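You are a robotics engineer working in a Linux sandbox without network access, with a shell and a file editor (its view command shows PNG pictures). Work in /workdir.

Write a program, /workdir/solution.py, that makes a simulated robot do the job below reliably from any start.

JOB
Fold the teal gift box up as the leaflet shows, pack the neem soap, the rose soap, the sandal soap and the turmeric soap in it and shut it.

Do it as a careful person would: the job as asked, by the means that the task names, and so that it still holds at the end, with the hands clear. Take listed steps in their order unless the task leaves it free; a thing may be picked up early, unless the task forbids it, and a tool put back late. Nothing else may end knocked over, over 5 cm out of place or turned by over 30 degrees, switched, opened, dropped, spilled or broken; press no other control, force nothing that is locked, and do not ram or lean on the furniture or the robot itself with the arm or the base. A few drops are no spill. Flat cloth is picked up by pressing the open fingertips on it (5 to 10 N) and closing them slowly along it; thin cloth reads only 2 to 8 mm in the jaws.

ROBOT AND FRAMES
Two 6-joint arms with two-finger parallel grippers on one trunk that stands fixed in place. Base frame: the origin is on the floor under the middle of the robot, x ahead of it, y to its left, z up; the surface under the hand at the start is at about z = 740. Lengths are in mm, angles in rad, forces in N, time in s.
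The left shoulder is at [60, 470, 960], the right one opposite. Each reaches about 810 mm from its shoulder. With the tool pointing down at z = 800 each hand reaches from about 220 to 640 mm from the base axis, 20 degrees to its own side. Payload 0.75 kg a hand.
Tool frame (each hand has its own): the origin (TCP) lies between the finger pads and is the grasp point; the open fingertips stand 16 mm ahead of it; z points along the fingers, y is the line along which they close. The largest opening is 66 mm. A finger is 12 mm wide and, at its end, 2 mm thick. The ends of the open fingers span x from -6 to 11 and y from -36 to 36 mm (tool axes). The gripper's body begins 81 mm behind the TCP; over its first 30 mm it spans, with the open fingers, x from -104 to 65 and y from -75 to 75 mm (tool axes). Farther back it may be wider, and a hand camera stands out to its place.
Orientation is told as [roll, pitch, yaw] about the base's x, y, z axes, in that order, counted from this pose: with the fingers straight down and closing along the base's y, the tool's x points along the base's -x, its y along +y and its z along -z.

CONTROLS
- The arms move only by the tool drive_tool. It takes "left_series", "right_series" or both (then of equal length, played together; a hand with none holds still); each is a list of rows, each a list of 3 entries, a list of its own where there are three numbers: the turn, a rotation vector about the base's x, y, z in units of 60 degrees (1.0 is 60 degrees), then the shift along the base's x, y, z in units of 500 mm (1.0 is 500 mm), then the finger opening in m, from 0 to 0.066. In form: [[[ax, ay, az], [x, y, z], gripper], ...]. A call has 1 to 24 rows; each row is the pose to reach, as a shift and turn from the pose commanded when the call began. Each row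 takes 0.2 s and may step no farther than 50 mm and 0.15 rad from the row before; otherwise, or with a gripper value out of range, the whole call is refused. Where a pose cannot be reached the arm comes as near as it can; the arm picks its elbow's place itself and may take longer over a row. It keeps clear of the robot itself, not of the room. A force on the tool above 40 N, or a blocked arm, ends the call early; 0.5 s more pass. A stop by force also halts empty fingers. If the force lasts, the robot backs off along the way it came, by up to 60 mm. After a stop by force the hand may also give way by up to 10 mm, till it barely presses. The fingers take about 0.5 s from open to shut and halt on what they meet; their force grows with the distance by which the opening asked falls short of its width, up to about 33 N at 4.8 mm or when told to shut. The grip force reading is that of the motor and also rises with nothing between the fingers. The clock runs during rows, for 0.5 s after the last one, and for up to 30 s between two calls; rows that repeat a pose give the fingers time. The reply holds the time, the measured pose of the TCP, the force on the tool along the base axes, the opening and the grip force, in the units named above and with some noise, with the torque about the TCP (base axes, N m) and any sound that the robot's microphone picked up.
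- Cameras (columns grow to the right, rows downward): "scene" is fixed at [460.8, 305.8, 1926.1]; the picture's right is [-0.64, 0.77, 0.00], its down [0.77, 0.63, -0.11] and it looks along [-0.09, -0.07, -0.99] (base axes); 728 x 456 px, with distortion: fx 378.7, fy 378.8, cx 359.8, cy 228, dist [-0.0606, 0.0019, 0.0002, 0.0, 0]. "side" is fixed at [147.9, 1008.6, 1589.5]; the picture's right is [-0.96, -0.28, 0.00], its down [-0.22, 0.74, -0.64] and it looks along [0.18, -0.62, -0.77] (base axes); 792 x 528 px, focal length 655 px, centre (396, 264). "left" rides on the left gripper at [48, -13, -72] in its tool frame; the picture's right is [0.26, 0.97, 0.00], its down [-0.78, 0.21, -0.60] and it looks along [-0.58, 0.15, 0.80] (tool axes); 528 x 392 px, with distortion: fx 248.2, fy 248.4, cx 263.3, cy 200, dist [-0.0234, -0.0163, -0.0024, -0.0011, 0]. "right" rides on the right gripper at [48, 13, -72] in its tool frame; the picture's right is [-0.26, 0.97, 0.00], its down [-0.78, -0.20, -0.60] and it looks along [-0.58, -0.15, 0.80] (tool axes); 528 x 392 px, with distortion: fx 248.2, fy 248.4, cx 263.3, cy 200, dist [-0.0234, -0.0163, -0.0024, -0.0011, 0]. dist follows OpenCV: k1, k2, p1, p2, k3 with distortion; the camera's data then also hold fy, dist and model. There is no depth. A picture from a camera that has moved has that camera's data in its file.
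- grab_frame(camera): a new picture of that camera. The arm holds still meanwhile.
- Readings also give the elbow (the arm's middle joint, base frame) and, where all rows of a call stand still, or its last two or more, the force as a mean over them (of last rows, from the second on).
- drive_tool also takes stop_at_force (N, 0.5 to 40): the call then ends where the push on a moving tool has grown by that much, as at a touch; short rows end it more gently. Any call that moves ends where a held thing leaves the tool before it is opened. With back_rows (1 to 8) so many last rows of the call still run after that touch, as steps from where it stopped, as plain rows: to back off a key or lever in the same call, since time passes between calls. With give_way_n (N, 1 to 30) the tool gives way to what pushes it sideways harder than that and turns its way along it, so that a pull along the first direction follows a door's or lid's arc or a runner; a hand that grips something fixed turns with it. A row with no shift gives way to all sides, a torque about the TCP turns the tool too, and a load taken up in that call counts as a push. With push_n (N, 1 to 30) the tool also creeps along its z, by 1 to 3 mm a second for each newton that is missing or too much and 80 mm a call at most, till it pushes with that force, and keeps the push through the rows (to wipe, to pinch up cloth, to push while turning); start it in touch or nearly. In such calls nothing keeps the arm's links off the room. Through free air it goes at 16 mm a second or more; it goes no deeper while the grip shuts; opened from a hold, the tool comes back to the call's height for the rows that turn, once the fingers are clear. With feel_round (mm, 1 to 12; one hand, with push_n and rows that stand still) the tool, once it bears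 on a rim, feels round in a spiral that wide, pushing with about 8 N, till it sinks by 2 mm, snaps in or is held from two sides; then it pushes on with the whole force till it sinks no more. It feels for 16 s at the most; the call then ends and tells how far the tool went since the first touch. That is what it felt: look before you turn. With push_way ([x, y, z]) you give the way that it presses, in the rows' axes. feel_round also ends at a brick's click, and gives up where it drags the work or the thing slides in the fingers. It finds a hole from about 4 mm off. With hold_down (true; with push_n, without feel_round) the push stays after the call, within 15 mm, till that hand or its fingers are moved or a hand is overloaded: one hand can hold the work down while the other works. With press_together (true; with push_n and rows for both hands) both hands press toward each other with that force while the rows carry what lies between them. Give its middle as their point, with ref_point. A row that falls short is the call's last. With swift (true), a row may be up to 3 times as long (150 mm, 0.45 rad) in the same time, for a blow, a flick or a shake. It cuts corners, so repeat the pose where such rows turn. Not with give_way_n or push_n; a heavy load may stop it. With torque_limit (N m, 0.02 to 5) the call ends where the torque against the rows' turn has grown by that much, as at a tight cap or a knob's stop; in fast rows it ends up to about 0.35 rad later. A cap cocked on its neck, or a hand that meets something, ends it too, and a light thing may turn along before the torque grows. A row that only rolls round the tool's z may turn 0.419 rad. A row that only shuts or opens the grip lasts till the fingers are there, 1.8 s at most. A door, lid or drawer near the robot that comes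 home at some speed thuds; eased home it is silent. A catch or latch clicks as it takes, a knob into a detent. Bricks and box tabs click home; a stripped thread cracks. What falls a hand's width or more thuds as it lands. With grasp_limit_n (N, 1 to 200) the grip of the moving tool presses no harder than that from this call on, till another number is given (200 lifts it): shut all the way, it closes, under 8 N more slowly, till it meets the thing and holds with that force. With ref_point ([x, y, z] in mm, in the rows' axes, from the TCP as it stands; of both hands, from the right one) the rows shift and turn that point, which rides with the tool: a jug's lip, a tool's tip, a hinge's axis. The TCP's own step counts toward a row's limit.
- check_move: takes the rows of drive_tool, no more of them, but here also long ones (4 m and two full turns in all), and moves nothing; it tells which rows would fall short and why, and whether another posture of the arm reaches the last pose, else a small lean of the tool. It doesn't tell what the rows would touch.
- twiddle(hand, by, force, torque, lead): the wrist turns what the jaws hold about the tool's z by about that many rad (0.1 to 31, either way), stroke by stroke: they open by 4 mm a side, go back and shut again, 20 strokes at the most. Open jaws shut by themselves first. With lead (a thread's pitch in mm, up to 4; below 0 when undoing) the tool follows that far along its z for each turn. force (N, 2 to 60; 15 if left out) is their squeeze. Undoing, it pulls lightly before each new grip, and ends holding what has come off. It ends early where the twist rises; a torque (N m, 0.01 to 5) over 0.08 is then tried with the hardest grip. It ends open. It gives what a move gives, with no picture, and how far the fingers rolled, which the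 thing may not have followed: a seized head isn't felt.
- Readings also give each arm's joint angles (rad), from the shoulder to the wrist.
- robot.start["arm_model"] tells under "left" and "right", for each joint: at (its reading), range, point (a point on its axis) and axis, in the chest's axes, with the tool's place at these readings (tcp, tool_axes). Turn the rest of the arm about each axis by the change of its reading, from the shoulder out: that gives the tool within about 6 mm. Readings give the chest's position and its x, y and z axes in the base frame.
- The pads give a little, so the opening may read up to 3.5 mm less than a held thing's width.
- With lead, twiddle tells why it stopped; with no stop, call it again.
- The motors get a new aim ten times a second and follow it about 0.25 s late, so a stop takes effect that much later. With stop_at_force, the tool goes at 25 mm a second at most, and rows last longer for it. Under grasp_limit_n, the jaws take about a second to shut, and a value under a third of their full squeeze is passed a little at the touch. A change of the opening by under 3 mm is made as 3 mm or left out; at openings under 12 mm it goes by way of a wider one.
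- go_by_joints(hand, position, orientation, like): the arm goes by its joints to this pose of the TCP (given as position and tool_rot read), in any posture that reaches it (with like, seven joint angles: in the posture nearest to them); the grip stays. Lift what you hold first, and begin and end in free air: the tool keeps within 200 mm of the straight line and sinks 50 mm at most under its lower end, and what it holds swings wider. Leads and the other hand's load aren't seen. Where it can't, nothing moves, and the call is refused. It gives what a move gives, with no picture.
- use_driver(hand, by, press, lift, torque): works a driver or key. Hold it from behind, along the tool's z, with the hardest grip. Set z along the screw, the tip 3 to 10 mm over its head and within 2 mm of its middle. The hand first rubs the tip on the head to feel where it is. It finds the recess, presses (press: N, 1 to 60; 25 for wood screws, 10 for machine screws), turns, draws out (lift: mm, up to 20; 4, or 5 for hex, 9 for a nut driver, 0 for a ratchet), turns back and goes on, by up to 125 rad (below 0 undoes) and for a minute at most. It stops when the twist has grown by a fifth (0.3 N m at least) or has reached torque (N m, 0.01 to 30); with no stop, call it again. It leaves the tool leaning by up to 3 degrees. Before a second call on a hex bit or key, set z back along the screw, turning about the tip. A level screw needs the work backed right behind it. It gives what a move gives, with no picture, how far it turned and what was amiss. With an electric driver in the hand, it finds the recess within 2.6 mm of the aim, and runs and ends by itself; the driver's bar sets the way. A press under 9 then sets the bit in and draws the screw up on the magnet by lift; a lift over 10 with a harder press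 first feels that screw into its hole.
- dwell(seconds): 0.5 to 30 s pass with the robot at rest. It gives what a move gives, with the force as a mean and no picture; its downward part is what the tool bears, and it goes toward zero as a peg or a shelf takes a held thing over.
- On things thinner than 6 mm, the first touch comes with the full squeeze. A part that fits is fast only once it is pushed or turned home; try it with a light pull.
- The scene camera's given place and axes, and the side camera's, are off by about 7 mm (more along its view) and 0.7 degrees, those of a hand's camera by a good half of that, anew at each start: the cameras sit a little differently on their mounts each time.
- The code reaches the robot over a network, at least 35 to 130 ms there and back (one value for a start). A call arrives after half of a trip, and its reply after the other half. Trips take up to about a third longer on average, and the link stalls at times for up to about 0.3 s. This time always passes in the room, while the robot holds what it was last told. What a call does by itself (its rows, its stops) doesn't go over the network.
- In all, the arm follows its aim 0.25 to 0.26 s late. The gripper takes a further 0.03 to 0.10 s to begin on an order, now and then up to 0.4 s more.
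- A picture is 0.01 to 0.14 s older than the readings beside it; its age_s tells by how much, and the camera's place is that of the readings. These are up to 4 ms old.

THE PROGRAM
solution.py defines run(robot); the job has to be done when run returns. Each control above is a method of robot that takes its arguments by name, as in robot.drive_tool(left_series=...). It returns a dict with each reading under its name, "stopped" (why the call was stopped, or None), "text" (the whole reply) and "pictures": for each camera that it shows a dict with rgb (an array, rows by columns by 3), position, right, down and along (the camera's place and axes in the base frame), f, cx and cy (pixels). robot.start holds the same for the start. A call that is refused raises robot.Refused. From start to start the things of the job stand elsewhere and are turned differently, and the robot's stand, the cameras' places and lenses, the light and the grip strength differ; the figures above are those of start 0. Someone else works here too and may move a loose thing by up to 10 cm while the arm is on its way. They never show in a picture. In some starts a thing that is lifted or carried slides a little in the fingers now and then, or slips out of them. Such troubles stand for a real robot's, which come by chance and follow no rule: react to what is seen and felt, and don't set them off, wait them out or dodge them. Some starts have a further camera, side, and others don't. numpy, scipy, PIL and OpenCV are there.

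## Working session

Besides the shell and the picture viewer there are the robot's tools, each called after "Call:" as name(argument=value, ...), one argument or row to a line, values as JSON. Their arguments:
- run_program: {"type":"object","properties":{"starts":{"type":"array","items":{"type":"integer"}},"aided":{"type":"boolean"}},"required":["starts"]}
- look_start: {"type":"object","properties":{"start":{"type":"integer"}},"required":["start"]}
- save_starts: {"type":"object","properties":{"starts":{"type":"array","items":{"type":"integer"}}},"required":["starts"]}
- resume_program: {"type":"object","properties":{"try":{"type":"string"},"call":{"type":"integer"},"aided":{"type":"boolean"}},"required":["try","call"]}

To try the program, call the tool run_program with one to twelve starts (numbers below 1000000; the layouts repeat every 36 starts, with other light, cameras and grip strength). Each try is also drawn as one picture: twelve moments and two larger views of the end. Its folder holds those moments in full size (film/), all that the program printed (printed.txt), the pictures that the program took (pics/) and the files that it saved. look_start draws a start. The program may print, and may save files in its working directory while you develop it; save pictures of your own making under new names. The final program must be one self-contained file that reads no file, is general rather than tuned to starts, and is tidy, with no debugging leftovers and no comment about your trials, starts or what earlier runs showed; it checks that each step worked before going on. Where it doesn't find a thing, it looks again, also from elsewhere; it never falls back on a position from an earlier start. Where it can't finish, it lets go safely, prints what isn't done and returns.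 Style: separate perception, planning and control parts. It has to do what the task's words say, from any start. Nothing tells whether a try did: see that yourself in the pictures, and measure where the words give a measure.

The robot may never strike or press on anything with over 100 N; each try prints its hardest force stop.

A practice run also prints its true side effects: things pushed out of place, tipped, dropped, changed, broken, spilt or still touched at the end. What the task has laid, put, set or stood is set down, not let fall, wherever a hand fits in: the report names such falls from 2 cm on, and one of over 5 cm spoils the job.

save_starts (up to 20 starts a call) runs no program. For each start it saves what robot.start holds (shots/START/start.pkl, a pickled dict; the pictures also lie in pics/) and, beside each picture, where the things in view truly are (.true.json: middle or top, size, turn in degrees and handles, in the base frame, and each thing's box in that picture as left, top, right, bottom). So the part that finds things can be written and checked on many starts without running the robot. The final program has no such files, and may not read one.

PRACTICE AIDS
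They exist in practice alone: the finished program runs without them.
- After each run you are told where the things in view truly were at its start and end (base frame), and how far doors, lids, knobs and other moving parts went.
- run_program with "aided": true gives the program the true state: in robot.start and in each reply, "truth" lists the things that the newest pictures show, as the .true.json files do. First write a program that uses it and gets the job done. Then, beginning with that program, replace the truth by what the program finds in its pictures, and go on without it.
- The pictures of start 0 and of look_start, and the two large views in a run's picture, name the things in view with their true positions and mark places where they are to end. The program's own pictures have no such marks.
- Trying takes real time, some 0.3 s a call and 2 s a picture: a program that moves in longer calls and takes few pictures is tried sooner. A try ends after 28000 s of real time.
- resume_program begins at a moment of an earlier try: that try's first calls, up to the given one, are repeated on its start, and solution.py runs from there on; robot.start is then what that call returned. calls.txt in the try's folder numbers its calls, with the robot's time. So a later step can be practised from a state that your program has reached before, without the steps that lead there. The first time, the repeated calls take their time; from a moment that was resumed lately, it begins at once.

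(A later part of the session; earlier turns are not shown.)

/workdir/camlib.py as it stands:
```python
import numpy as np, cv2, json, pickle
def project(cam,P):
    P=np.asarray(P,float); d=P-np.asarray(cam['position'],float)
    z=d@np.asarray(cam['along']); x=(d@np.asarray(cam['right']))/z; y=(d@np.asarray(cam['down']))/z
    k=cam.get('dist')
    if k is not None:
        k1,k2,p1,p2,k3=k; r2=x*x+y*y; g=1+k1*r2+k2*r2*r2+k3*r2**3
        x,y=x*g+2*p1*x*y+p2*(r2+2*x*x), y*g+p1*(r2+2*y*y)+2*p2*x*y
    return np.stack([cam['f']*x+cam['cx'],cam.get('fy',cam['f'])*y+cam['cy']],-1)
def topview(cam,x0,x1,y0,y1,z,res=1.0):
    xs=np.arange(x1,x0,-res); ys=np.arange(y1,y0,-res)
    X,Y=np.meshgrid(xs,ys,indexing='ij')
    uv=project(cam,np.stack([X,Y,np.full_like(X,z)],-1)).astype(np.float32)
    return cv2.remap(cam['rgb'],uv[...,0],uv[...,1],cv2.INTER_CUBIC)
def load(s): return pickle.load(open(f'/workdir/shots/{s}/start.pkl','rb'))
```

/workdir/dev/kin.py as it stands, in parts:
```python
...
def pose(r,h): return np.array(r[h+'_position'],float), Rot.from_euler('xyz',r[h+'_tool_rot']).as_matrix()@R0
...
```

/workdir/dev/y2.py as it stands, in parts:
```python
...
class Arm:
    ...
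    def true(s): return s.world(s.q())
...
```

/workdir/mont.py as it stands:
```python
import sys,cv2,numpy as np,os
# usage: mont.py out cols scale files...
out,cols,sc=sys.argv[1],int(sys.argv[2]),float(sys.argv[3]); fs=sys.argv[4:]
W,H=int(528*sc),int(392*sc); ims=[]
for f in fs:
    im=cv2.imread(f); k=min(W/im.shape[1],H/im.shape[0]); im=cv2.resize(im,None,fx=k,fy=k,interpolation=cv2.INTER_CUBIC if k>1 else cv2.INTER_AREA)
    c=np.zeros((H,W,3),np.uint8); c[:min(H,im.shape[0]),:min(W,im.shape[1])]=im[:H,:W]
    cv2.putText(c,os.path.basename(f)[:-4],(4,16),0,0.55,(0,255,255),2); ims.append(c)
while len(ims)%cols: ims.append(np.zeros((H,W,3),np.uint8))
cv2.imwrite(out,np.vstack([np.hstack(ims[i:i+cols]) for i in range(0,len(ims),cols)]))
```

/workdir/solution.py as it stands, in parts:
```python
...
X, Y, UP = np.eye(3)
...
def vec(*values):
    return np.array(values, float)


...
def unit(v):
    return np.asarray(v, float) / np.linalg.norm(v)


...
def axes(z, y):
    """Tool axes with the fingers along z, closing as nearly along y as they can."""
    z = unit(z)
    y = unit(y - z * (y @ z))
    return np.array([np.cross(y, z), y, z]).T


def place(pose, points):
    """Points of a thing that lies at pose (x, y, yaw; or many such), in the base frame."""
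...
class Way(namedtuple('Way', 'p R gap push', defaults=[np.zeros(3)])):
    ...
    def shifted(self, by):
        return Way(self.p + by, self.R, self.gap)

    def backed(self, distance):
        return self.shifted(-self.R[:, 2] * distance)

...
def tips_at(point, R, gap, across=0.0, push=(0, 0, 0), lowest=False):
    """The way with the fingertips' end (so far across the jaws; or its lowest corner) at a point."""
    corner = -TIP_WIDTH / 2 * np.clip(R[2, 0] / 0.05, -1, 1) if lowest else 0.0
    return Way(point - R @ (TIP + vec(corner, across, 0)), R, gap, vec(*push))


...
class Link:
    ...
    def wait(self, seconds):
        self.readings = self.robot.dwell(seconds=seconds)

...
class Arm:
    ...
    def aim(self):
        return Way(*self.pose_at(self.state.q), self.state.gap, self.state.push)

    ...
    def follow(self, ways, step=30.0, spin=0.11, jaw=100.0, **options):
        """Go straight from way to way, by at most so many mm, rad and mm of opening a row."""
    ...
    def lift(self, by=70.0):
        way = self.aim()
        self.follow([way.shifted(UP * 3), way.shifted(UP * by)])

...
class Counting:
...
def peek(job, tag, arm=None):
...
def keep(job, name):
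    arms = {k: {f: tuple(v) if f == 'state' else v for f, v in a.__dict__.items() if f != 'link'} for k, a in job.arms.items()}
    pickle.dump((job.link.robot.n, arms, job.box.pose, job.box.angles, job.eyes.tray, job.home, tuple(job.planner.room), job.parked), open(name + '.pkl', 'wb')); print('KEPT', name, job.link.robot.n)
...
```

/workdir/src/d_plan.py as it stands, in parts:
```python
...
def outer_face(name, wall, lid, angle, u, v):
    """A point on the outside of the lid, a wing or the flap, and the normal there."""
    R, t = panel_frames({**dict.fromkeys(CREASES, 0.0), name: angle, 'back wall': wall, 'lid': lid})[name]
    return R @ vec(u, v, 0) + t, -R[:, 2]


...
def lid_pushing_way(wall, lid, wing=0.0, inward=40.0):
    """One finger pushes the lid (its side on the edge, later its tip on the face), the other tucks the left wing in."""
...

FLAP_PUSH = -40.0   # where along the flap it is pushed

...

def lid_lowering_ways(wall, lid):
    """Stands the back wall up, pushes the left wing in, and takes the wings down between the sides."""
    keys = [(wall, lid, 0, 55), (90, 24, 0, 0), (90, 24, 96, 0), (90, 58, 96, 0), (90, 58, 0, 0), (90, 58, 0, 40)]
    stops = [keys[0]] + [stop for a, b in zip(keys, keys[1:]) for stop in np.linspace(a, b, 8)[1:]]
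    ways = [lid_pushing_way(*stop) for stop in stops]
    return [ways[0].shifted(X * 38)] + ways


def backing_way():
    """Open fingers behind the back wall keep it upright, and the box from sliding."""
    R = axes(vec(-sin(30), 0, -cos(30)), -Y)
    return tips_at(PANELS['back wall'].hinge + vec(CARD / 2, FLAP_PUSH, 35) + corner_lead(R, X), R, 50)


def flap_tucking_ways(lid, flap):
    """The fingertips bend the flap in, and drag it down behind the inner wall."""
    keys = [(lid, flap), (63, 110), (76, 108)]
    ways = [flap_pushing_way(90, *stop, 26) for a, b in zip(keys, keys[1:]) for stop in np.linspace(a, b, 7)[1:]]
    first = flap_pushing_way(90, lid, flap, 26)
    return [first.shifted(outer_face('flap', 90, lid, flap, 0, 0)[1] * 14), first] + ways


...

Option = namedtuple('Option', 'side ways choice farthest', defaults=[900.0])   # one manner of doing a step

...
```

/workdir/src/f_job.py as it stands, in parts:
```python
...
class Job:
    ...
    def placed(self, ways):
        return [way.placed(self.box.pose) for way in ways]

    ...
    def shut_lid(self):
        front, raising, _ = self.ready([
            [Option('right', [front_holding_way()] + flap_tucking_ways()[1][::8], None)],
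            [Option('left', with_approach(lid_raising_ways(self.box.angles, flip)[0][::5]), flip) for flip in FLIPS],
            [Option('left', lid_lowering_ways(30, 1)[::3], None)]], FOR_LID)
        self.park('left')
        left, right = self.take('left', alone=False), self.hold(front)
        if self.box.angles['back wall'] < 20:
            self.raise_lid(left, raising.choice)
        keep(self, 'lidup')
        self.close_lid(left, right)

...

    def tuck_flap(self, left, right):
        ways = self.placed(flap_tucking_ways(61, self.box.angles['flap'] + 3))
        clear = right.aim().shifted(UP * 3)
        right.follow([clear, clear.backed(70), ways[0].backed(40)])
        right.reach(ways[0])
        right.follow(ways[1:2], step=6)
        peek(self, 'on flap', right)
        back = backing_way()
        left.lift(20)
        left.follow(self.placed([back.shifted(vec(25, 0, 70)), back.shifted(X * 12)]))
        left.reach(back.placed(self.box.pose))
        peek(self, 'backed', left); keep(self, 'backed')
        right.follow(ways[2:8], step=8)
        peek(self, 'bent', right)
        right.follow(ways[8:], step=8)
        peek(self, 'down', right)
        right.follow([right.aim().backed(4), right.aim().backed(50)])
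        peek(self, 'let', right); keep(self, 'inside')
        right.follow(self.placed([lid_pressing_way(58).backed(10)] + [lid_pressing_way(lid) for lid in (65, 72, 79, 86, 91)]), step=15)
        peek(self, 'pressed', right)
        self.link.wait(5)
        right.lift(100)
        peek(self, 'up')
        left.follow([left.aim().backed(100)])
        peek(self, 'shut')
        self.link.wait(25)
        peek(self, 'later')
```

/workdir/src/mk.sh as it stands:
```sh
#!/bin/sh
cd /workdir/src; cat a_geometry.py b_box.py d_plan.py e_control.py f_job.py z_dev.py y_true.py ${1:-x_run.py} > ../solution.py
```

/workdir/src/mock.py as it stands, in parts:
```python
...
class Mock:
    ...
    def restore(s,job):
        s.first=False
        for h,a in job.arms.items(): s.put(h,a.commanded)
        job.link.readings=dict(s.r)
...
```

View /tmp/m.png

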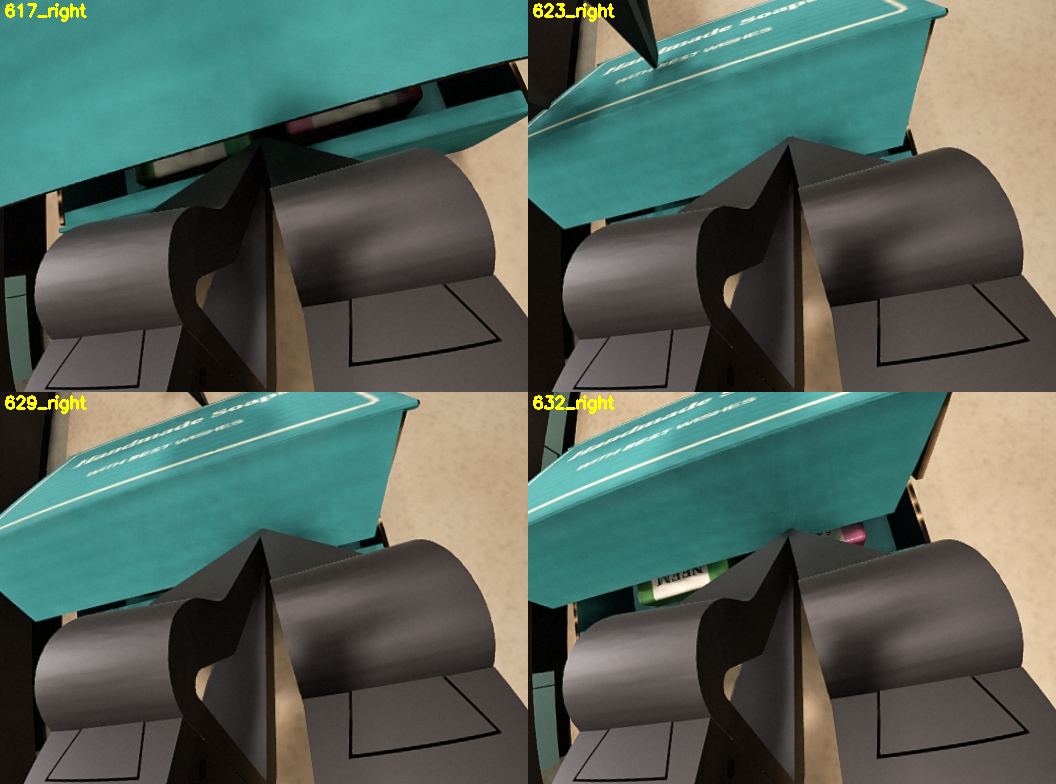

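```bash
cd /workdir/src
python3 - <<'E'
p=open('d_plan.py').read()
a=p.index('FLAP_PUSH = '); b=p.index('def lid_lowering_ways')
p=p[:a]+'''FLAP_PUSH = -60.0   # where along the flap it is pushed


def flap_pushing_way(lid, flap):
    """The jaws astride the flap's crease: one finger on the lid, the other on the flap."""
    on_lid = outer_face('lid', 90, lid, 0, 215, FLAP_PUSH)[0]
    on_flap = outer_face('flap', 90, lid, flap, 260, FLAP_PUSH)[0]
    across = unit(on_lid - on_flap)
    return tips_at((on_lid + on_flap) / 2, axes(np.cross(Y, across), -across), np.linalg.norm(on_lid - on_flap))


'''+p[b:]
a=p.index('def flap_tucking_ways'); b=p.index('Option = namedtuple')
p=p[:a]+'''def flap_tucking_ways():
    """Bends the flap in, takes it down behind the inner wall, leaves it there and presses the lid home."""
    keys = [(63, 50), (63, 110), (79, 108), (80, 40), (92, 10)]
    return [flap_pushing_way(*keys[0])] + [flap_pushing_way(*stop) for a, b in zip(keys, keys[1:])
                                           for stop in np.linspace(a, b, 6)[1:]]


'''+p[b:]
p=p.replace(", (90, 58, 0, 40)]","]").replace("(90, 58, 96, 0), (90, 58, 0, 0)","(90, 61, 96, 0), (90, 61, 0, 0)")
open('d_plan.py','w').write(p)
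f=open('f_job.py').read()
a=f.index('    def tuck_flap')
f=f[:a]+'''    def tuck_flap(self, left, right):
        first = flap_tucking_ways()[0].placed(self.box.pose)
        clear = right.aim().shifted(UP * 3)
        right.follow([clear, clear.backed(90), first.shifted(UP * 45), first.shifted(UP * 20), first])
        peek(self, 'on flap', right)
        self.box.pose[:2] = place(self.box.pose, -6 * X)[:2]   # the backing fingers push the box a little
        back = backing_way()
        left.lift(20)
        left.follow(self.placed([back.shifted(vec(30, 0, 70)), back.shifted(X * 16)]))
        left.follow(self.placed([back]), step=4)
        peek(self, 'backed', left); keep(self, 'backed')
        ways = self.placed(flap_tucking_ways())
        for part in (ways[:6], ways[6:11], ways[11:16], ways[16:]):
            right.follow(part, step=8)
            peek(self, 'flap', right)
        self.link.wait(5)
        right.lift(100)
        peek(self, 'up')
        left.follow([left.aim().backed(100)])
        peek(self, 'shut')
        self.link.wait(25)
        peek(self, 'later')
'''
f=f.replace("flap_tucking_ways()[1][::8]","flap_tucking_ways()[::5]")
open('f_job.py','w').write(f)
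E
cat > x_run.py <<'E'
def run(robot):
    job = Job(Counting(robot))
    restore(job, '064_start9/wings'); job.also = ['right']
    job.arms['left'].follow(job.placed([lid_pushing_way(90, 58, 0, 0), lid_pushing_way(90, 61, 0, 0)]), step=8)
    job.tuck_flap(job.arms['left'], job.arms['right'])
E
sh mk.sh; python3 mock.py 9 | grep -i "mock\|error\|carried\|line"; python3 - <<'E'
import runpy,numpy as np
g=runpy.run_path('/workdir/solution.py')
for w in g['flap_tucking_ways']()[::5]:
    w=w.placed(np.array([340,19,94.])); print(w.p,np.round(w.R[:,2]*100),np.round(w.R[:,0]*100),w.gap,np.round(g['inverse']('right',w.p,w.R)*100))
E
```

```text
[398. -20. 853.] [   0.   -3. -100.] [100.   7.   0.] 41.96718154952318 [  93.   90.   83.   -2.  144. -227.]
[398. -20. 844.] [ -3.  47. -88.] [100.   7.   0.] 28.104565359806262 [  80.   66.  140.   50.   81. -271.]
[399. -30. 812.] [ -5.  68. -73.] [100.   7.   0.] 28.715583937411143 [ 72.  68. 160. 109.  66. 295.]
[399. -33. 820.] [ -1.  17. -98.] [100.   7.   0.] 43.24382433667776 [  87.   77.  120.   14.  105. -241.]
[399. -35. 800.] [ -1.  12. -99.] [100.   7.   0.] 45.072797493821966 [  88.   82.  117.   10.  106. -238.]Traceback (most recent call last):
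  File "/workdir/src/mock.py", line 56, in <module>
    m=Mock(int(n)); runpy.run_path('/workdir/solution.py')['run'](m); print('mock ok',n,m.calls,'calls',round(m.t),'s')
                    ~~~~~~~~~~~~~~~~~~~~~~~~~~~~~~~~~~~~~~~~~~~~~^^^
  File "/workdir/solution.py", line 1196, in run
    job.tuck_flap(job.arms['left'], job.arms['right'])
    ~~~~~~~~~~~~~^^^^^^^^^^^^^^^^^^^^^^^^^^^^^^^^^^^^^
  File "/workdir/solution.py", line 1103, in tuck_flap
    right.follow([clear, clear.backed(90), first.shifted(UP * 45), first.shifted(UP * 20), first])
    ~~~~~~~~~~~~^^^^^^^^^^^^^^^^^^^^^^^^^^^^^^^^^^^^^^^^^^^^^^^^^^^^^^^^^^^^^^^^^^^^^^^^^^^^^^^^^^
  File "/workdir/solution.py", line 708, in follow
    steps.append((self.solve(way), a.gap + (b.gap - a.gap) * t, a.push + (b.push - a.push) * t))
                  ~~~~~~~~~~^^^^^
  File "/workdir/solution.py", line 661, in solve
    raise Blocked('out of reach')
<run_path>.Blocked: out of reach
```

```bash
cd /workdir/src; sed -i 's/axes(np.cross(Y, across), -across)/axes(np.cross(Y, across), across)/' d_plan.py; sh mk.sh; python3 mock.py 9 | grep -i "mock\|error\|carried\|line"; python3 - <<'E'
import runpy,numpy as np
g=runpy.run_path('/workdir/solution.py')
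for w in g['flap_tucking_ways']()[::5]:
    w=w.placed(np.array([340,19,94.])); print(w.p,np.round(w.R[:,2]*100),np.round(w.R[:,0]*100),w.gap,np.round(g['inverse']('right',w.p,w.R)*100))
E
```

```text
MOCK close left [395. 108. 798.] [ 6. 48.]
MOCK close left [395.  93. 798.] [ 5. 99.]
MOCK close right [415. -21. 872.] [ 7. 99.]
MOCK close right [410. -34. 931.] [16. 99.]
mock ok 9 11 calls 52 s
[407. -19. 853.] [   0.   -3. -100.] [-100.   -7.    0.] 41.96718154952318 [ 92.  93.  76.  -2. 147.  85.]
[407. -19. 844.] [ -3.  47. -88.] [-100.   -7.    0.] 28.104565359806262 [ 79.  68. 136.  50.  83.  43.]
[408. -30. 812.] [ -5.  68. -73.] [-100.   -7.    0.] 28.715583937411143 [ 71.  70. 156. 107.  68. -17.]
[408. -33. 820.] [ -1.  17. -98.] [-100.   -7.    0.] 43.24382433667776 [ 85.  79. 116.  14. 107.  72.]
[408. -35. 800.] [ -1.  12. -99.] [-100.   -7.    0.] 45.072797493821966 [ 87.  84. 113.  10. 109.  75.]
```

```bash
cd /workdir/src; sed -i 's/R = axes(vec(-sin(30), 0, -cos(30)), -Y)/R = axes(vec(-sin(48), 0, -cos(48)), -Y)/' d_plan.py; sh mk.sh; python3 mock.py 9 | grep -i "mock\|error\|carried\|line"
```

```text
MOCK close left [394. 112. 795.] [13. 48.]
mock ok 9 11 calls 52 s
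```

```bash
cd /workdir/src; python3 - <<'E'
f=open('f_job.py').read()
f=f.replace("""        left.lift(20)
        left.follow(self.placed([back.shifted(vec(30, 0, 70)), back.shifted(X * 16)]))""","""        left.follow(self.placed([lid_pushing_way(90, 61, 0, 0).shifted(vec(80, 0, 20)), back.shifted(vec(45, 0, 40)), back.shifted(X * 16)]))""")
open('f_job.py','w').write(f)
E
sh mk.sh; python3 mock.py 9 | grep -i "mock\|error\|carried\|line"
```

```text
mock ok 9 10 calls 51 s
```

Call:
resume_program(
  try="064_start9",
  call=547,
  aided=true,
)

```text
start 9: the program ran to its end; ended at 1022 s after 30 calls; force stops 0; side effects: soap dish was pushed out of place; picture: runs/067_start9/film.png
truly, at the start (base frame, mm): teal gift box middle [342.0, 49.0, 741.0], turned -95.0 degrees; neem soap middle [480.0, -239.0, 754.0], turned -100.0 degrees; teal gift box inside top [344.0, 49.0, 743.0], turned -95.0 degrees; rose soap middle [399.0, -220.0, 754.0], turned -105.0 degrees; sandal soap middle [457.0, -340.0, 754.0], turned -107.0 degrees; turmeric soap middle [375.0, -321.0, 754.0], turned -101.0 degrees; teal gift box back wall middle [433.0, 41.0, 741.0], turned to 0.0 degrees (shut 90.0, open 0.0); guest soap tray middle [428.0, -280.0, 747.0], turned 167.0 degrees; teal gift box right side middle [331.0, -76.0, 741.0], turned to 0.0 degrees (shut 90.0, open 0.0); teal gift box front wall middle [252.0, 56.0, 741.0], turned to -0.0 degrees (shut 90.0, open 0.0); teal gift box right back ear middle [421.0, -84.0, 741.0], turned to 0.0 degrees (shut 90.0, open 0.0); teal gift box wall top middle [224.0, 59.0, 741.0], turned to -0.0 degrees (shut 90.0, open 0.0); teal gift box right front ear middle [239.0, -68.0, 741.0], turned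 to -0.0 degrees (shut 90.0, open 0.0); teal gift box left side middle [353.0, 174.0, 741.0], turned to -0.0 degrees (shut 90.0, open 0.0); teal gift box inner wall middle [198.0, 61.0, 741.0], turned to 0.0 degrees (shut 90.0, open 0.0); teal gift box lid middle [518.0, 34.0, 741.0], turned to 0.0 degrees (shut 90.0, open 0.0)
truly, at the end (base frame, mm): teal gift box inside top [340.0, 11.0, 743.0], turned 4.0 degrees; teal gift box wall top middle [345.0, -54.0, 790.0], turned to 90.5 degrees (shut 90.0, open 0.0); teal gift box back wall middle [336.0, 77.0, 766.0], turned to 87.3 degrees (shut 90.0, open 0.0); teal gift box lid middle [340.0, 16.0, 790.0], turned to 92.5 degrees (shut 90.0, open 0.0); teal gift box right lid wing middle [437.0, 20.0, 772.0], turned to 89.1 degrees (shut 90.0, open 0.0); teal gift box lid flap middle [344.0, -46.0, 770.0], turned to 87.0 degrees (shut 90.0, open 0.0); teal gift box right side middle [442.0, 16.0, 766.0], turned to 90.5 degrees (shut 90.0, open 0.0); teal gift box inner wall middle [345.0, -50.0, 766.0], turned to 88.7 degrees (shut 90.0, open 0.0); teal gift box front wall middle [345.0, -57.0, 766.0], turned to 89.4 degrees (shut 90.0, open 0.0); teal gift box left lid wing middle [243.0, 7.0, 772.0], turned to 87.7 degrees (shut 90.0, open 0.0); teal gift box left side middle [239.0, 2.0, 766.0], turned to 89.3 degrees (shut 90.0, open 0.0); guest soap tray middle [466.0, -376.0, 747.0], turned 166.0 degrees; box leaflet middle [581.0, 515.0, 873.0], turned -89.0 degrees
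truly, parts that move: teal gift box back wall turns from 90 (shut) to 0 (open) degrees: 0 at the start, 0 to 90.5 on the way, 87.3 at the end; teal gift box right side turns from 90 (shut) to 0 (open) degrees: 0 at the start, 0 to 90.5 on the way, 90.5 at the end; teal gift box front wall turns from 90 (shut) to 0 (open) degrees: -0 at the start, -0 to 90.2 on the way, 89.4 at the end; teal gift box right back ear turns from 90 (shut) to 0 (open) degrees: 0 at the start, 0 to 0 on the way, 0 at the end; teal gift box wall top turns from 90 (shut) to 0 (open) degrees: -0 at the start, -0 to 90.5 on the way, 90.5 at the end; teal gift box right front ear turns from 90 (shut) to 0 (open) degrees: -0 at the start, -0 to -0 on the way, -0 at the end; teal gift box left side turns from 90 (shut) to 0 (open) degrees: -0 at the start, -0 to 89.3 on the way, 89.3 at the end; teal gift box inner wall turns from 90 (shut) to 0 (open) degrees: 0 at the start, 0 to 88.7 on the way, 88.7 at the end
551 on flap err [ 1. -3.  4.] w 42.2/42 grip 0.5 F [ 6. -5.  8.] | 340 14 741 95.0 fw=89 wt=90 iw=89 bw=90 l=60 f=62 ls=89 lw=87 rs=90 rw=89
     lid at [13.  1. 79.]
555 backed err [ 1. -5. -1.] w 50.2/50 grip 0.1 F [12.  9.  6.] | 0 
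KEPT backed 555
558 flap err [-6. -4. -4.] w 28.9/28 grip 2.3 F [ 10. -16.  -2.] | 0 l=69 f=95
561 flap err [-4. -5.  0.] w 28.9/29 grip 3.2 F [-1. -2.  7.] | 0 bw=90 l=80 f=97
564 flap err [ 0. -2.  1.] w 43.3/43 grip 0.0 F [-17.  16.   2.] | 0 bw=87 l=82 f=94
567 flap err [ 0. -1.  4.] w 46.0/45 grip 0.2 F [-17.  16.   4.] | 0 l=92 f=87
571 up  | 0 
574 shut  | 0 
577 later  | 0
```

View /workdir/runs/067_start9/film.png

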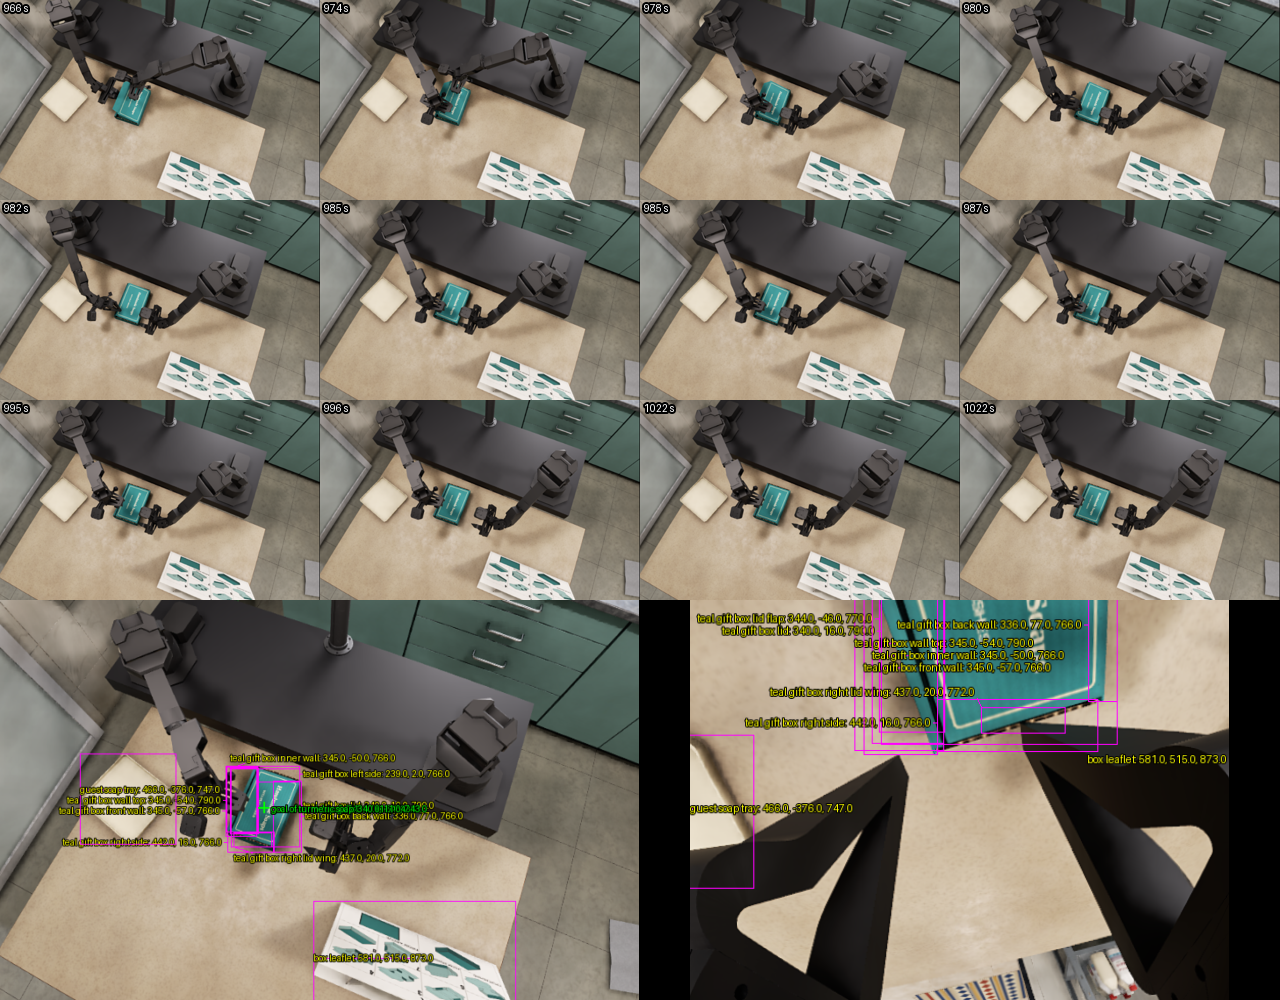

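```bash
cd /workdir
cp -r src /workdir/dev/src_067
```

```text
(no output)
```

```bash
cd /workdir/dev; cat flatfit.py calfit3.py lay.py tops.py; nproc; free -g | head -2
```

```text
import sys; sys.path.insert(0,'..')
from kin import *
from camlib import project
import cv2,pickle
from scipy.optimize import least_squares
from scipy.ndimage import map_coordinates
HALF=[(-167,0),(-167,39),(-170.2,41),(-170.2,71),(-167,73),(-167,96.5),(-122,99.3),(-122,104.5),(-122,138),(-104,148),(-64,148),(-64,149.7),(63,149.7),(63,148),(100,148),(118,138),(118,104.5),(120.5,99),(125,112.5),(140,126),(163,137.5),(214,137.5),(229.5,99),(237.5,98.5),(237.5,92),(276.5,81),(276.5,0)]
def teal(rgb):
    f=rgb.astype(np.float32); s=f.sum(2)+30
    return ((f[...,1]+f[...,2])/2-f[...,0])/s, f.mean(2)
def samples(half,step=5):
    P=np.array(half+[(u,-v) for u,v in half[::-1]],float); pts=[];ns=[]
    for a,b in zip(P,np.roll(P,-1,0)):
        L=np.linalg.norm(b-a)
        if L<8: continue
        n=int(L/step); t=(b-a)/L
        for k in range(n): pts.append(a+(b-a)*(k+.5)/n); ns.append([-t[1],t[0]])
    return np.array(pts),np.array(ns)
def moved(cam,x):
    R=Rot.from_rotvec(x[3:]/1000).as_matrix(); c=dict(cam); c['position']=np.array(cam['position'])+x[:3]
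    for k in('right','down','along'): c[k]=R@np.array(cam[k])
    return c
def fit(cam,c,yaw,half=HALF,x=None):
    T,V=teal(cam['rgb']); pts,ns=samples(half); Rz=rz(yaw)
    W=np.c_[pts,np.zeros(len(pts))]@Rz.T+[c[0],c[1],0]; N=np.c_[ns,np.zeros(len(pts))]@Rz.T
    face=((np.array(cam['position'])-W)*N).sum(1)>0
    W[:,2]=np.where(face,740.3,742.8)
    x=np.zeros(6) if x is None else x
    for rng in [30,22,14,8,5,3,3]:
        cm=moved(cam,x); uv=project(cm,W); n=project(cm,W+N*0.5)-uv
        t=project(cm,W+np.cross(N,[0,0,1])*0.5)-uv; t/=np.linalg.norm(t,axis=1)[:,None]
        n2=np.c_[-t[:,1],t[:,0]]; n2*=np.sign((n2*n).sum(1))[:,None]
        s=np.arange(-rng-3,rng+3.1,0.5); Q=uv[:,None]+s[None,:,None]*n2[:,None]
        pr=map_coordinates(T,[Q[...,1],Q[...,0]],order=1,cval=np.nan); pv=map_coordinates(V,[Q[...,1],Q[...,0]],order=1,cval=0)
        g=np.nan_to_num(pr[:,4:-8]-pr[:,8:-4]); g*=(pr[:,:-12]>0.09)&(pr[:,12:]<-0.02)&(pv[:,12:]>70)
        k=g.argmax(1); i=np.arange(len(k)); ok=g[i,k]>0.08
        lo=pr[i,k+12]; hi=pr[i,k]; fr=np.array([np.clip((pr[j,k[j]:k[j]+13]-lo[j])/(hi[j]-lo[j]+1e-9),0,1).sum() for j in i])
        d=s[k]+(fr-0.5)*0.5; tg=uv+d[:,None]*n2
        if ok.sum()<30: return None
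        f=lambda y: np.r_[((project(moved(cam,y),W[ok])-tg[ok])*n2[ok]).sum(1),y[:3]/50,y[3:]/300]
        r=least_squares(f,x,loss='cauchy',f_scale=max(0.4,rng/6)); x=r.x
    g=np.abs(r.fun[:-6])<0.8
    return x,np.median(np.abs(r.fun[:-6])),ok.sum(),(W[ok][g],tg[ok][g],n2[ok][g])
def boxpose(truth):
    th={t['name']:t for t in truth}; b=th['teal gift box']; return np.array(b['centre'],float),np.radians(b['yaw']+90)
if __name__=='__main__':
    us=np.arange(290,-190,-0.33); vs=np.arange(160,-160,-0.33); U,Vv=np.meshgrid(us,vs,indexing='ij'); acc=0;wt=0
    for run in ['004_start9','004_start10']:
        D=pickle.load(open(f'../runs/{run}/log.pkl','rb')); c,yaw=boxpose(D['truth'])
        for e in D['log']:
            if 'pic' not in e: continue
            o=fit(e['pic'],c,yaw)
            if o is None or o[1]>1.0 or o[2]<90: continue
            cm=moved(e['pic'],o[0]); W=np.stack([U,Vv,np.zeros_like(U)],-1)@rz(yaw).T+[c[0],c[1],742.5]
            uv=project(cm,W).astype(np.float32); im=cv2.remap(cm['rgb'],uv[...,0],uv[...,1],cv2.INTER_CUBIC).astype(np.float32)
            ok=cv2.erode((cm['rgb'].max(2)>75).astype(np.uint8),np.ones((1,1))); ok=cv2.morphologyEx(ok,cv2.MORPH_CLOSE,np.ones((7,7))); ok=cv2.erode(ok,np.ones((9,9)))
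            d=np.linalg.norm(W-cm['position'],axis=-1); dep=(W-cm['position'])@cm['along']
            w=cv2.remap(ok,uv[...,0],uv[...,1],cv2.INTER_NEAREST)*(dep>0.55*d)*(200/d)**6*((cm['position'][2]-742)/d)**4
            acc=acc+im*w[...,None]; wt=wt+w
    im=(acc/(wt[...,None]+1e-9)).clip(0,255).astype(np.uint8); np.save('mosaic.npy',im)
    im=im[...,::-1].copy()
    for u in range(-180,290,20): y=int((290-u)/0.33); cv2.line(im,(0,y),(12,y),(0,0,255),1); cv2.putText(im,str(u),(14,y+4),0,0.4,(0,0,255))
    for v in range(-140,150,20): x=int((160-v)/0.33); cv2.line(im,(x,0),(x,12),(0,0,255),1); cv2.putText(im,str(v),(x-10,24),0,0.4,(0,0,255))
    for u,v in HALF:
        for s in(1,-1): cv2.circle(im,(int((160-s*v)/0.33),int((290-u)/0.33)),2,(0,0,255),-1)
    cv2.imwrite('../pics/m.png',im)
from flatfit import *
from fitplay import grav
import os
np.set_printoptions(linewidth=220,suppress=True,precision=1)
if not os.path.exists('cal3.pkl'):
  out={}
  for run in ['004_start9','004_start10']:
    D=pickle.load(open(f'../runs/{run}/log.pkl','rb')); c,yaw=boxpose(D['truth'])
    for e in D['log']:
        if 'pic' not in e: continue
        o=fit(e['pic'],c,yaw)
        if o is None or o[1]>0.3 or o[2]<60: continue
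        cam={k:v for k,v in e['pic'].items() if k!='rgb'}
        out.setdefault((run,e['h']),[]).append((cam,o[3],e['r2'],c,o[1]))
  pickle.dump(out,open('cal3.pkl','wb'))
out=pickle.load(open('cal3.pkl','rb'))
def CR(c): return np.array([c['right'],c['down'],c['along']]).T
def gen(h,q,x):
    A=Rot.from_rotvec(x[21:24]/1000).as_matrix()@rz(q[0]); s=SH[h]+x[18:21]
    A=A@rx(x[27]/1000)
    el=s+A@ry(q[1]+OFF)@[0,0,LU+x[24]]
    F=A@ry(q[1]+OFF)@rz(x[28]/1000)@rx(x[29]/1000)@ry(q[2]-OFF-np.pi/2); w=el+F[:,0]*(LF+x[25])
    R=F@rx(q[3])@rz(x[30]/1000)@ry(q[4])@rz(x[31]/1000)@rx(q[5])@T0
    return w+R[:,2]*LT,R
N=51
for (run,h),S in out.items():
    print(run,h,len(S),'own',np.median([s[4] for s in S]).round(2)); pre=[]
    for cam,cor,r,c,_ in S:
        p,R=pose(r,h); q=ik(h,p,R,joints(r,h))
        pre.append((q,grav(h,q),R.T@(cam['position']-p),R.T@CR(cam),cam,[a[::3] for a in cor],c))
    def res(y,idx):
        x=np.zeros(N); x[idx]=y; o=[]
        for q,g,tp,tR,cam,(W,tg,n),c in pre:
            p,R=gen(h,q+(x[:6]+x[6:12]*g+x[32:38]*(q-[0,0.5,1.3,0,1.2,0])+x[45:51]*np.tanh(g/0.03))/1000,x)
            cR=R@Rot.from_rotvec(x[15:18]/1000).as_matrix()@tR
            cm=dict(cam,position=p+R@(tp+x[12:15]),right=cR[:,0],down=cR[:,1],along=cR[:,2],f=cam['f']+x[41],fy=cam['fy']+x[41],cx=cam['cx']+x[42],cy=cam['cy']+x[43],dist=np.array(cam['dist'])+[x[44]/1000,0,0,0,0])
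            o.append(((project(cm,(W-c)@rz(x[40]/1000).T+c+[x[38],x[39],0])-tg)*n).sum(1))
        pr=x/60; pr[38:40]=x[38:40]*3; pr[40]=x[40]/3
        return np.r_[np.concatenate(o),pr]
    for name,idx in [('off',[]),('base',range(18,24)),('sag',range(7,11)),('links',[24,25]),('twist',range(27,32)),('gain',range(32,38)),('lens',range(41,45)),('bl',range(48,51)),('all',range(N))]:
        ii=sorted(set(list(idx)+list(range(6))+list(range(12,18))+[38,39,40]))
        s=least_squares(res,np.zeros(len(ii)),args=(ii,),loss='soft_l1',max_nfev=15); x=np.zeros(N); x[ii]=s.x
        print('  ',name,'med px %.2f 90%% %.2f'%tuple(np.percentile(np.abs(s.fun[:-N]),[50,90])),'| off',x[:6],'cam',x[12:18],x[list(idx)] if name!='all' else '')
import sys; sys.path.insert(0,'..')
import json,glob,numpy as np,pickle
L={}
for s in range(36):
    th={}
    for f in glob.glob(f'/workdir/shots/{s}/pics/*.true.json'):
        for t in json.load(open(f))['things']: th[t['name']]=t
    L[s]=th
if __name__=='__main__':
    for s,th in L.items():
        b=th.get('teal gift box'); t=th.get('guest soap tray')
        st=pickle.load(open(f'/workdir/shots/{s}/start.pkl','rb'))
        print(s,b and (b['centre'][:2],round(b['yaw']+90)),t and (t['centre'][:2],round(t['yaw'])),'side' in st['pictures'])
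import sys; sys.path.insert(0,'..')
from camlib import *
T=[]; res=5.0
px=lambda x,y:(int((700-y)/res),int((850-x)/res))
for s in range(36):
    c=load(s)['pictures']['scene']; im=topview(c,50,850,-750,700,740,res)[...,::-1].copy()
    cv2.rectangle(im,px(370+137,276),px(370-137,-170),(0,0,255),1)
    cv2.circle(im,px(400,-380),int(145/res),(255,0,255),1)
    cv2.putText(im,str(s),(4,16),0,0.6,(0,0,255),2); T.append(im)
cv2.imwrite('../pics/m.png',np.vstack([np.hstack(T[i:i+5]+[T[0]*0]*(5-len(T[i:i+5]))) for i in range(0,36,5)]))
2
               total        used        free      shared  buff/cache   available
Mem:               3           0           3           0           0           3
```

```bash
cd /workdir; python3 - <<'E'
import numpy as np, cv2, camlib, json
ims=[]
for s in range(36):
    st=camlib.load(s); cam=st['pictures']['scene']
    im=camlib.topview(cam,50,950,-620,700,740,res=5.2)
    cv2.putText(im,str(s),(2,14),0,0.5,(255,255,0),1); ims.append(im)
    if s<3: print({k:(v if k!='rgb' else v.shape) for k,v in cam.items()}); 
print(st.keys())
m=np.vstack([np.hstack(ims[i*6:i*6+6]) for i in range(6)])
cv2.imwrite('/tmp/m.png',m[...,::-1]); print(m.shape)
zs=set()
for s in range(36):
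    for t in json.load(open(f'shots/{s}/pics/000_scene.true.json'))['things']:
        if t['name'] in('teal gift box','guest soap tray'): zs.add((t['name'],t['centre'][2]))
print(zs); print(t)
E
```

```text
{'position': array([ 460.8,  305.8, 1926.1]), 'right': array([-0.637 ,  0.7708,  0.    ]), 'down': array([ 0.7657,  0.6328, -0.1148]), 'along': array([-0.0885, -0.0731, -0.9934]), 'f': 378.7, 'cx': 359.8, 'cy': 228.0, 'fy': 378.8, 'dist': array([-0.0606,  0.0019,  0.0002,  0.    ,  0.    ]), 'model': 'radial', 'age_s': 0.09, 'rgb': (456, 728, 3)}
{'position': array([ 583.8,  549.6, 1839.9]), 'right': array([-0.8682,  0.4962,  0.    ]), 'down': array([ 0.4697,  0.8217, -0.3227]), 'along': array([-0.1601, -0.2802, -0.9465]), 'f': 349.2, 'cx': 359.8, 'cy': 228.0, 'fy': 349.3, 'dist': array([-0.0606,  0.0019,  0.0002,  0.    ,  0.    ]), 'model': 'radial', 'age_s': 0.047, 'rgb': (456, 728, 3)}
{'position': array([  28.1,  141.9, 1785.4]), 'right': array([ 0.2516, -0.9678,  0.    ]), 'down': array([-0.9035, -0.2349, -0.3585]), 'along': array([ 0.347 ,  0.0902, -0.9335]), 'f': 497.7, 'cx': 359.8, 'cy': 228.0, 'fy': 497.8, 'dist': array([-0.0606,  0.0019,  0.0002,  0.    ,  0.    ]), 'model': 'radial', 'age_s': 0.077, 'rgb': (456, 728, 3)}
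dict_keys(['stopped', 'text', 'time', 'left_position', 'left_tool_rot', 'left_force', 'left_moment', 'left_width', 'left_grip_force', 'left_joint angles', 'left_elbow', 'right_position', 'right_tool_rot', 'right_force', 'right_moment', 'right_width', 'right_grip_force', 'right_joint angles', 'right_elbow', 'chest position', 'chest axes', 'pictures', 'arm_model'])
(1044, 1524, 3)
{('teal gift box', 741.0), ('guest soap tray', 747.0)}
{'name': 'teal gift box left back ear', 'centre': [345.0, 298.0, 741.0], 'handles': [[367.0, 294.0, 741.0]], 'moves': 'turns', 'axis': [0.27, -0.96, 0.0], 'pivot': [318.0, 291.0, 741.0], 'now': 0.0, 'shut_open': [90.0, 0.0], 'box': [353, 269, 373, 286]}
```

View /tmp/m.png

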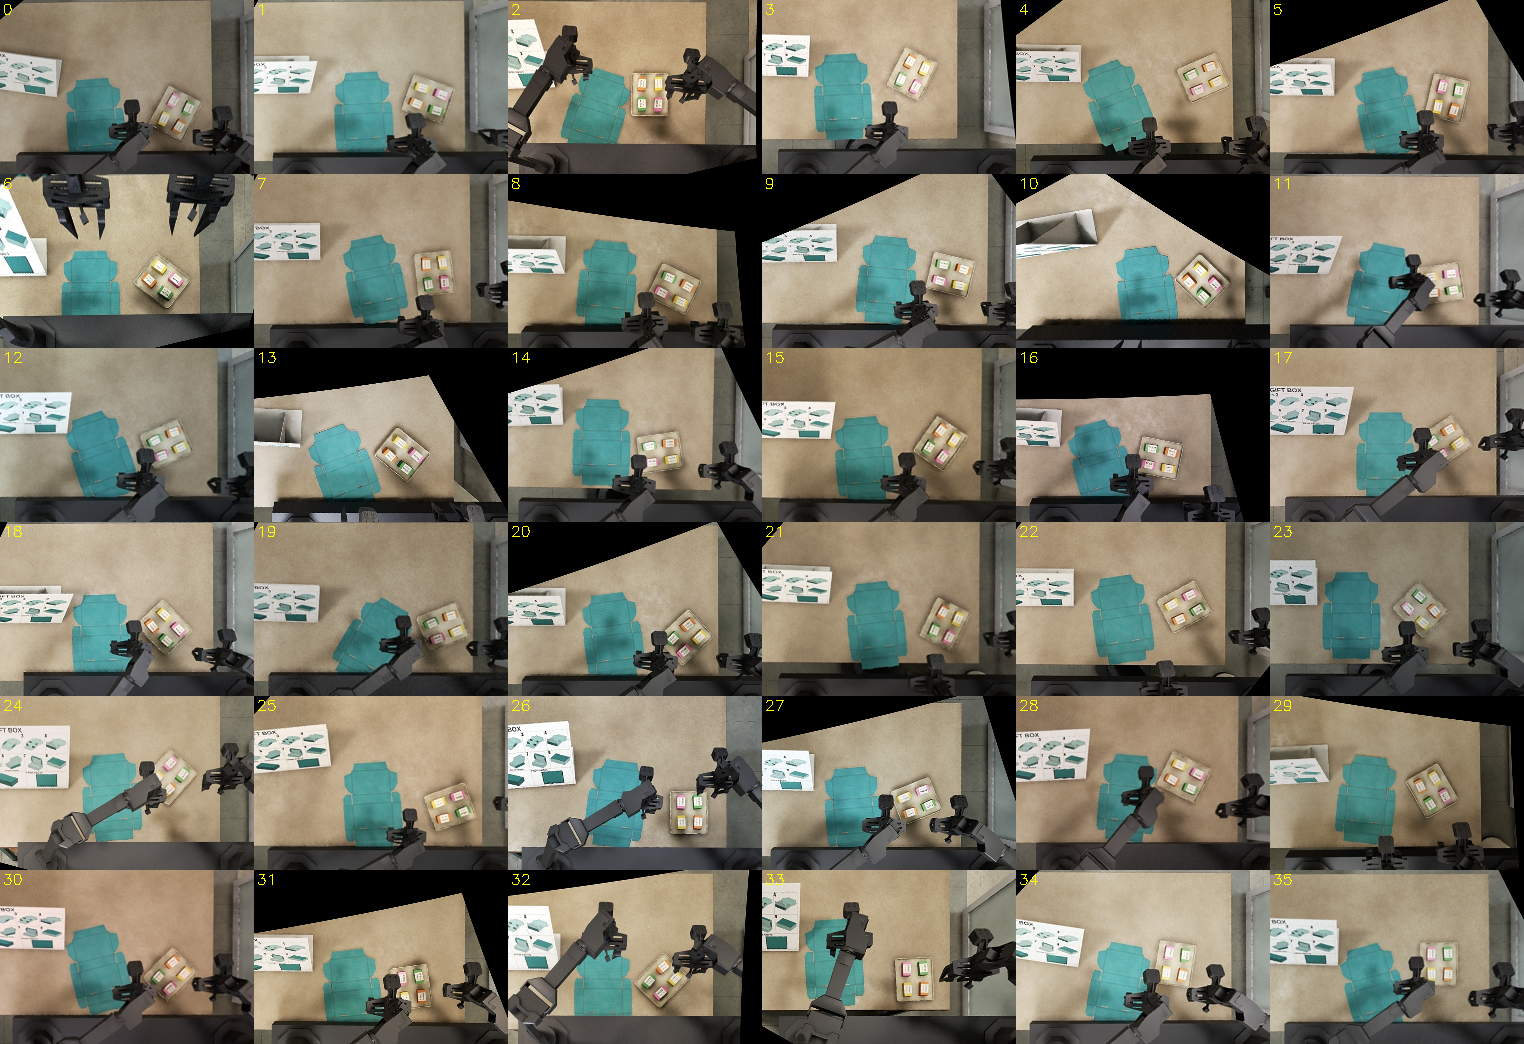

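```bash
cd /workdir; python3 - <<'E'
import numpy as np, camlib
for s in range(36):
    st=camlib.load(s); c=st['pictures']['scene']; d=np.array([350,50,740])-c['position']
    print(s,np.round(c['position']).astype(int),'tilt',round(np.degrees(np.arccos(-d[2]/np.linalg.norm(d)))),'mm/px',round(np.linalg.norm(d)/c['f'],1), st['pictures']['left']['f'],end=' | ' if s%3<2 else '\n')
E
ls runs/052_start9/pics/*.png runs/053_start9/pics/*.png runs/044_start9/pics/*.png runs/042_start9/pics/*.png| grep -v scene | tr '\n' ' '; ls runs/004_start9/pics/*.png | tr '\n' ' '
```

```text
0 [ 461  306 1926] tilt 13 mm/px 3.2 248.2 | 1 [ 584  550 1840] tilt 27 mm/px 3.5 248.2 | 2 [  28  142 1785] tilt 18 mm/px 2.2 248.2
3 [ 444  478 2059] tilt 18 mm/px 3.7 248.2 | 4 [ 673  312 1894] tilt 20 mm/px 3.0 248.2 | 5 [ 588  296 1869] tilt 17 mm/px 2.2 248.2
6 [-126   22 1497] tilt 32 mm/px 2.3 248.2 | 7 [ 551  351 1878] tilt 18 mm/px 3.6 248.2 | 8 [ 680  248 1834] tilt 19 mm/px 2.2 248.2
9 [ 623  294 1861] tilt 18 mm/px 2.5 248.2 | 10 [1003 -365 1501] tilt 45 mm/px 2.2 248.2 | 11 [ 392  720 2162] tilt 25 mm/px 3.5 248.2
12 [ 467  440 1851] tilt 20 mm/px 3.7 248.2 | 13 [ 921  444 1662] tilt 37 mm/px 2.3 248.2 | 14 [ 517  350 1879] tilt 17 mm/px 2.5 248.2
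15 [ 504  433 1864] tilt 20 mm/px 3.6 248.2 | 16 [ 657  382 1815] tilt 23 mm/px 2.2 248.2 | 17 [ 341  469 1842] tilt 21 mm/px 3.4 248.2
18 [ 583  680 2136] tilt 26 mm/px 3.4 248.2 | 19 [ 465  390 1904] tilt 17 mm/px 3.6 248.2 | 20 [ 575  316 1883] tilt 17 mm/px 2.4 248.2
21 [ 626  394 1873] tilt 21 mm/px 3.5 248.2 | 22 [ 620  389 1871] tilt 21 mm/px 3.2 248.2 | 23 [ 407  415 1908] tilt 18 mm/px 3.9 248.2
24 [-114  390 2119] tilt 23 mm/px 2.6 248.2 | 25 [ 510  279 1920] tilt 13 mm/px 3.5 248.2 | 26 [-106  235 2158] tilt 19 mm/px 2.6 248.2
27 [ 415  309 1890] tilt 13 mm/px 2.4 248.2 | 28 [ 312  458 1850] tilt 20 mm/px 3.5 248.2 | 29 [ 758  208 1801] tilt 22 mm/px 2.3 248.2
30 [ 452  358 1892] tilt 16 mm/px 3.8 248.2 | 31 [ 503  323 1848] tilt 16 mm/px 2.2 248.2 | 32 [ -10  222 1843] tilt 20 mm/px 2.1 248.2
33 [  53  540 1827] tilt 28 mm/px 2.6 248.2 | 34 [ 452  382 1857] tilt 17 mm/px 3.5 248.2 | 35 [ 342  308 1877] tilt 13 mm/px 3.2 248.2
runs/044_start9/pics/350_left.png runs/044_start9/pics/354_left.png runs/044_start9/pics/357_left.png runs/044_start9/pics/360_left.png runs/044_start9/pics/363_left.png runs/044_start9/pics/366_left.png runs/044_start9/pics/369_left.png runs/044_start9/pics/372_left.png runs/044_start9/pics/375_left.png runs/044_start9/pics/378_left.png runs/053_start9/pics/411_right.png runs/053_start9/pics/424_right.png runs/053_start9/pics/436_right.png runs/053_start9/pics/448_right.png runs/004_start9/pics/000_left.png runs/004_start9/pics/000_right.png runs/004_start9/pics/000_scene.png runs/004_start9/pics/000_side.png runs/004_start9/pics/004_left.png runs/004_start9/pics/008_left.png runs/004_start9/pics/012_left.png runs/004_start9/pics/015_left.png runs/004_start9/pics/019_left.png runs/004_start9/pics/023_left.png runs/004_start9/pics/026_left.png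 runs/004_start9/pics/030_left.png runs/004_start9/pics/034_left.png runs/004_start9/pics/037_left.png runs/004_start9/pics/041_left.png runs/004_start9/pics/044_left.png runs/004_start9/pics/048_left.png runs/004_start9/pics/052_left.png runs/004_start9/pics/055_left.png runs/004_start9/pics/059_left.png runs/004_start9/pics/062_left.png runs/004_start9/pics/066_left.png runs/004_start9/pics/069_left.png runs/004_start9/pics/073_left.png runs/004_start9/pics/077_left.png runs/004_start9/pics/080_left.png runs/004_start9/pics/084_left.png runs/004_start9/pics/088_left.png runs/004_start9/pics/091_left.png runs/004_start9/pics/095_left.png runs/004_start9/pics/161_right.png runs/004_start9/pics/164_right.png runs/004_start9/pics/168_right.png runs/004_start9/pics/171_right.png runs/004_start9/pics/175_right.png runs/004_start9/pics/178_right.png runs/004_start9/pics/181_right.png runs/004_start9/pics/185_right.png runs/004_start9/pics/188_right.png runs/004_start9/pics/191_right.png runs/004_start9/pics/195_right.png runs/004_start9/pics/198_right.png runs/004_start9/pics/201_right.png runs/004_start9/pics/205_right.png runs/004_start9/pics/208_right.png runs/004_start9/pics/211_right.png runs/004_start9/pics/215_right.png runs/004_start9/pics/218_right.png runs/004_start9/pics/221_right.png runs/004_start9/pics/225_right.png runs/004_start9/pics/228_right.png runs/004_start9/pics/231_right.png runs/004_start9/pics/234_right.png runs/004_start9/pics/238_right.png runs/004_start9/pics/241_right.png runs/004_start9/pics/244_right.png 
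```

```bash
cd /workdir; python3 mont.py /tmp/m.png 3 1 runs/044_start9/pics/350_left.png runs/053_start9/pics/448_right.png runs/066_start9/pics/635_right.png runs/004_start9/pics/012_left.png runs/004_start9/pics/041_left.png runs/004_start9/pics/185_right.png
```

```text
(no output)
```

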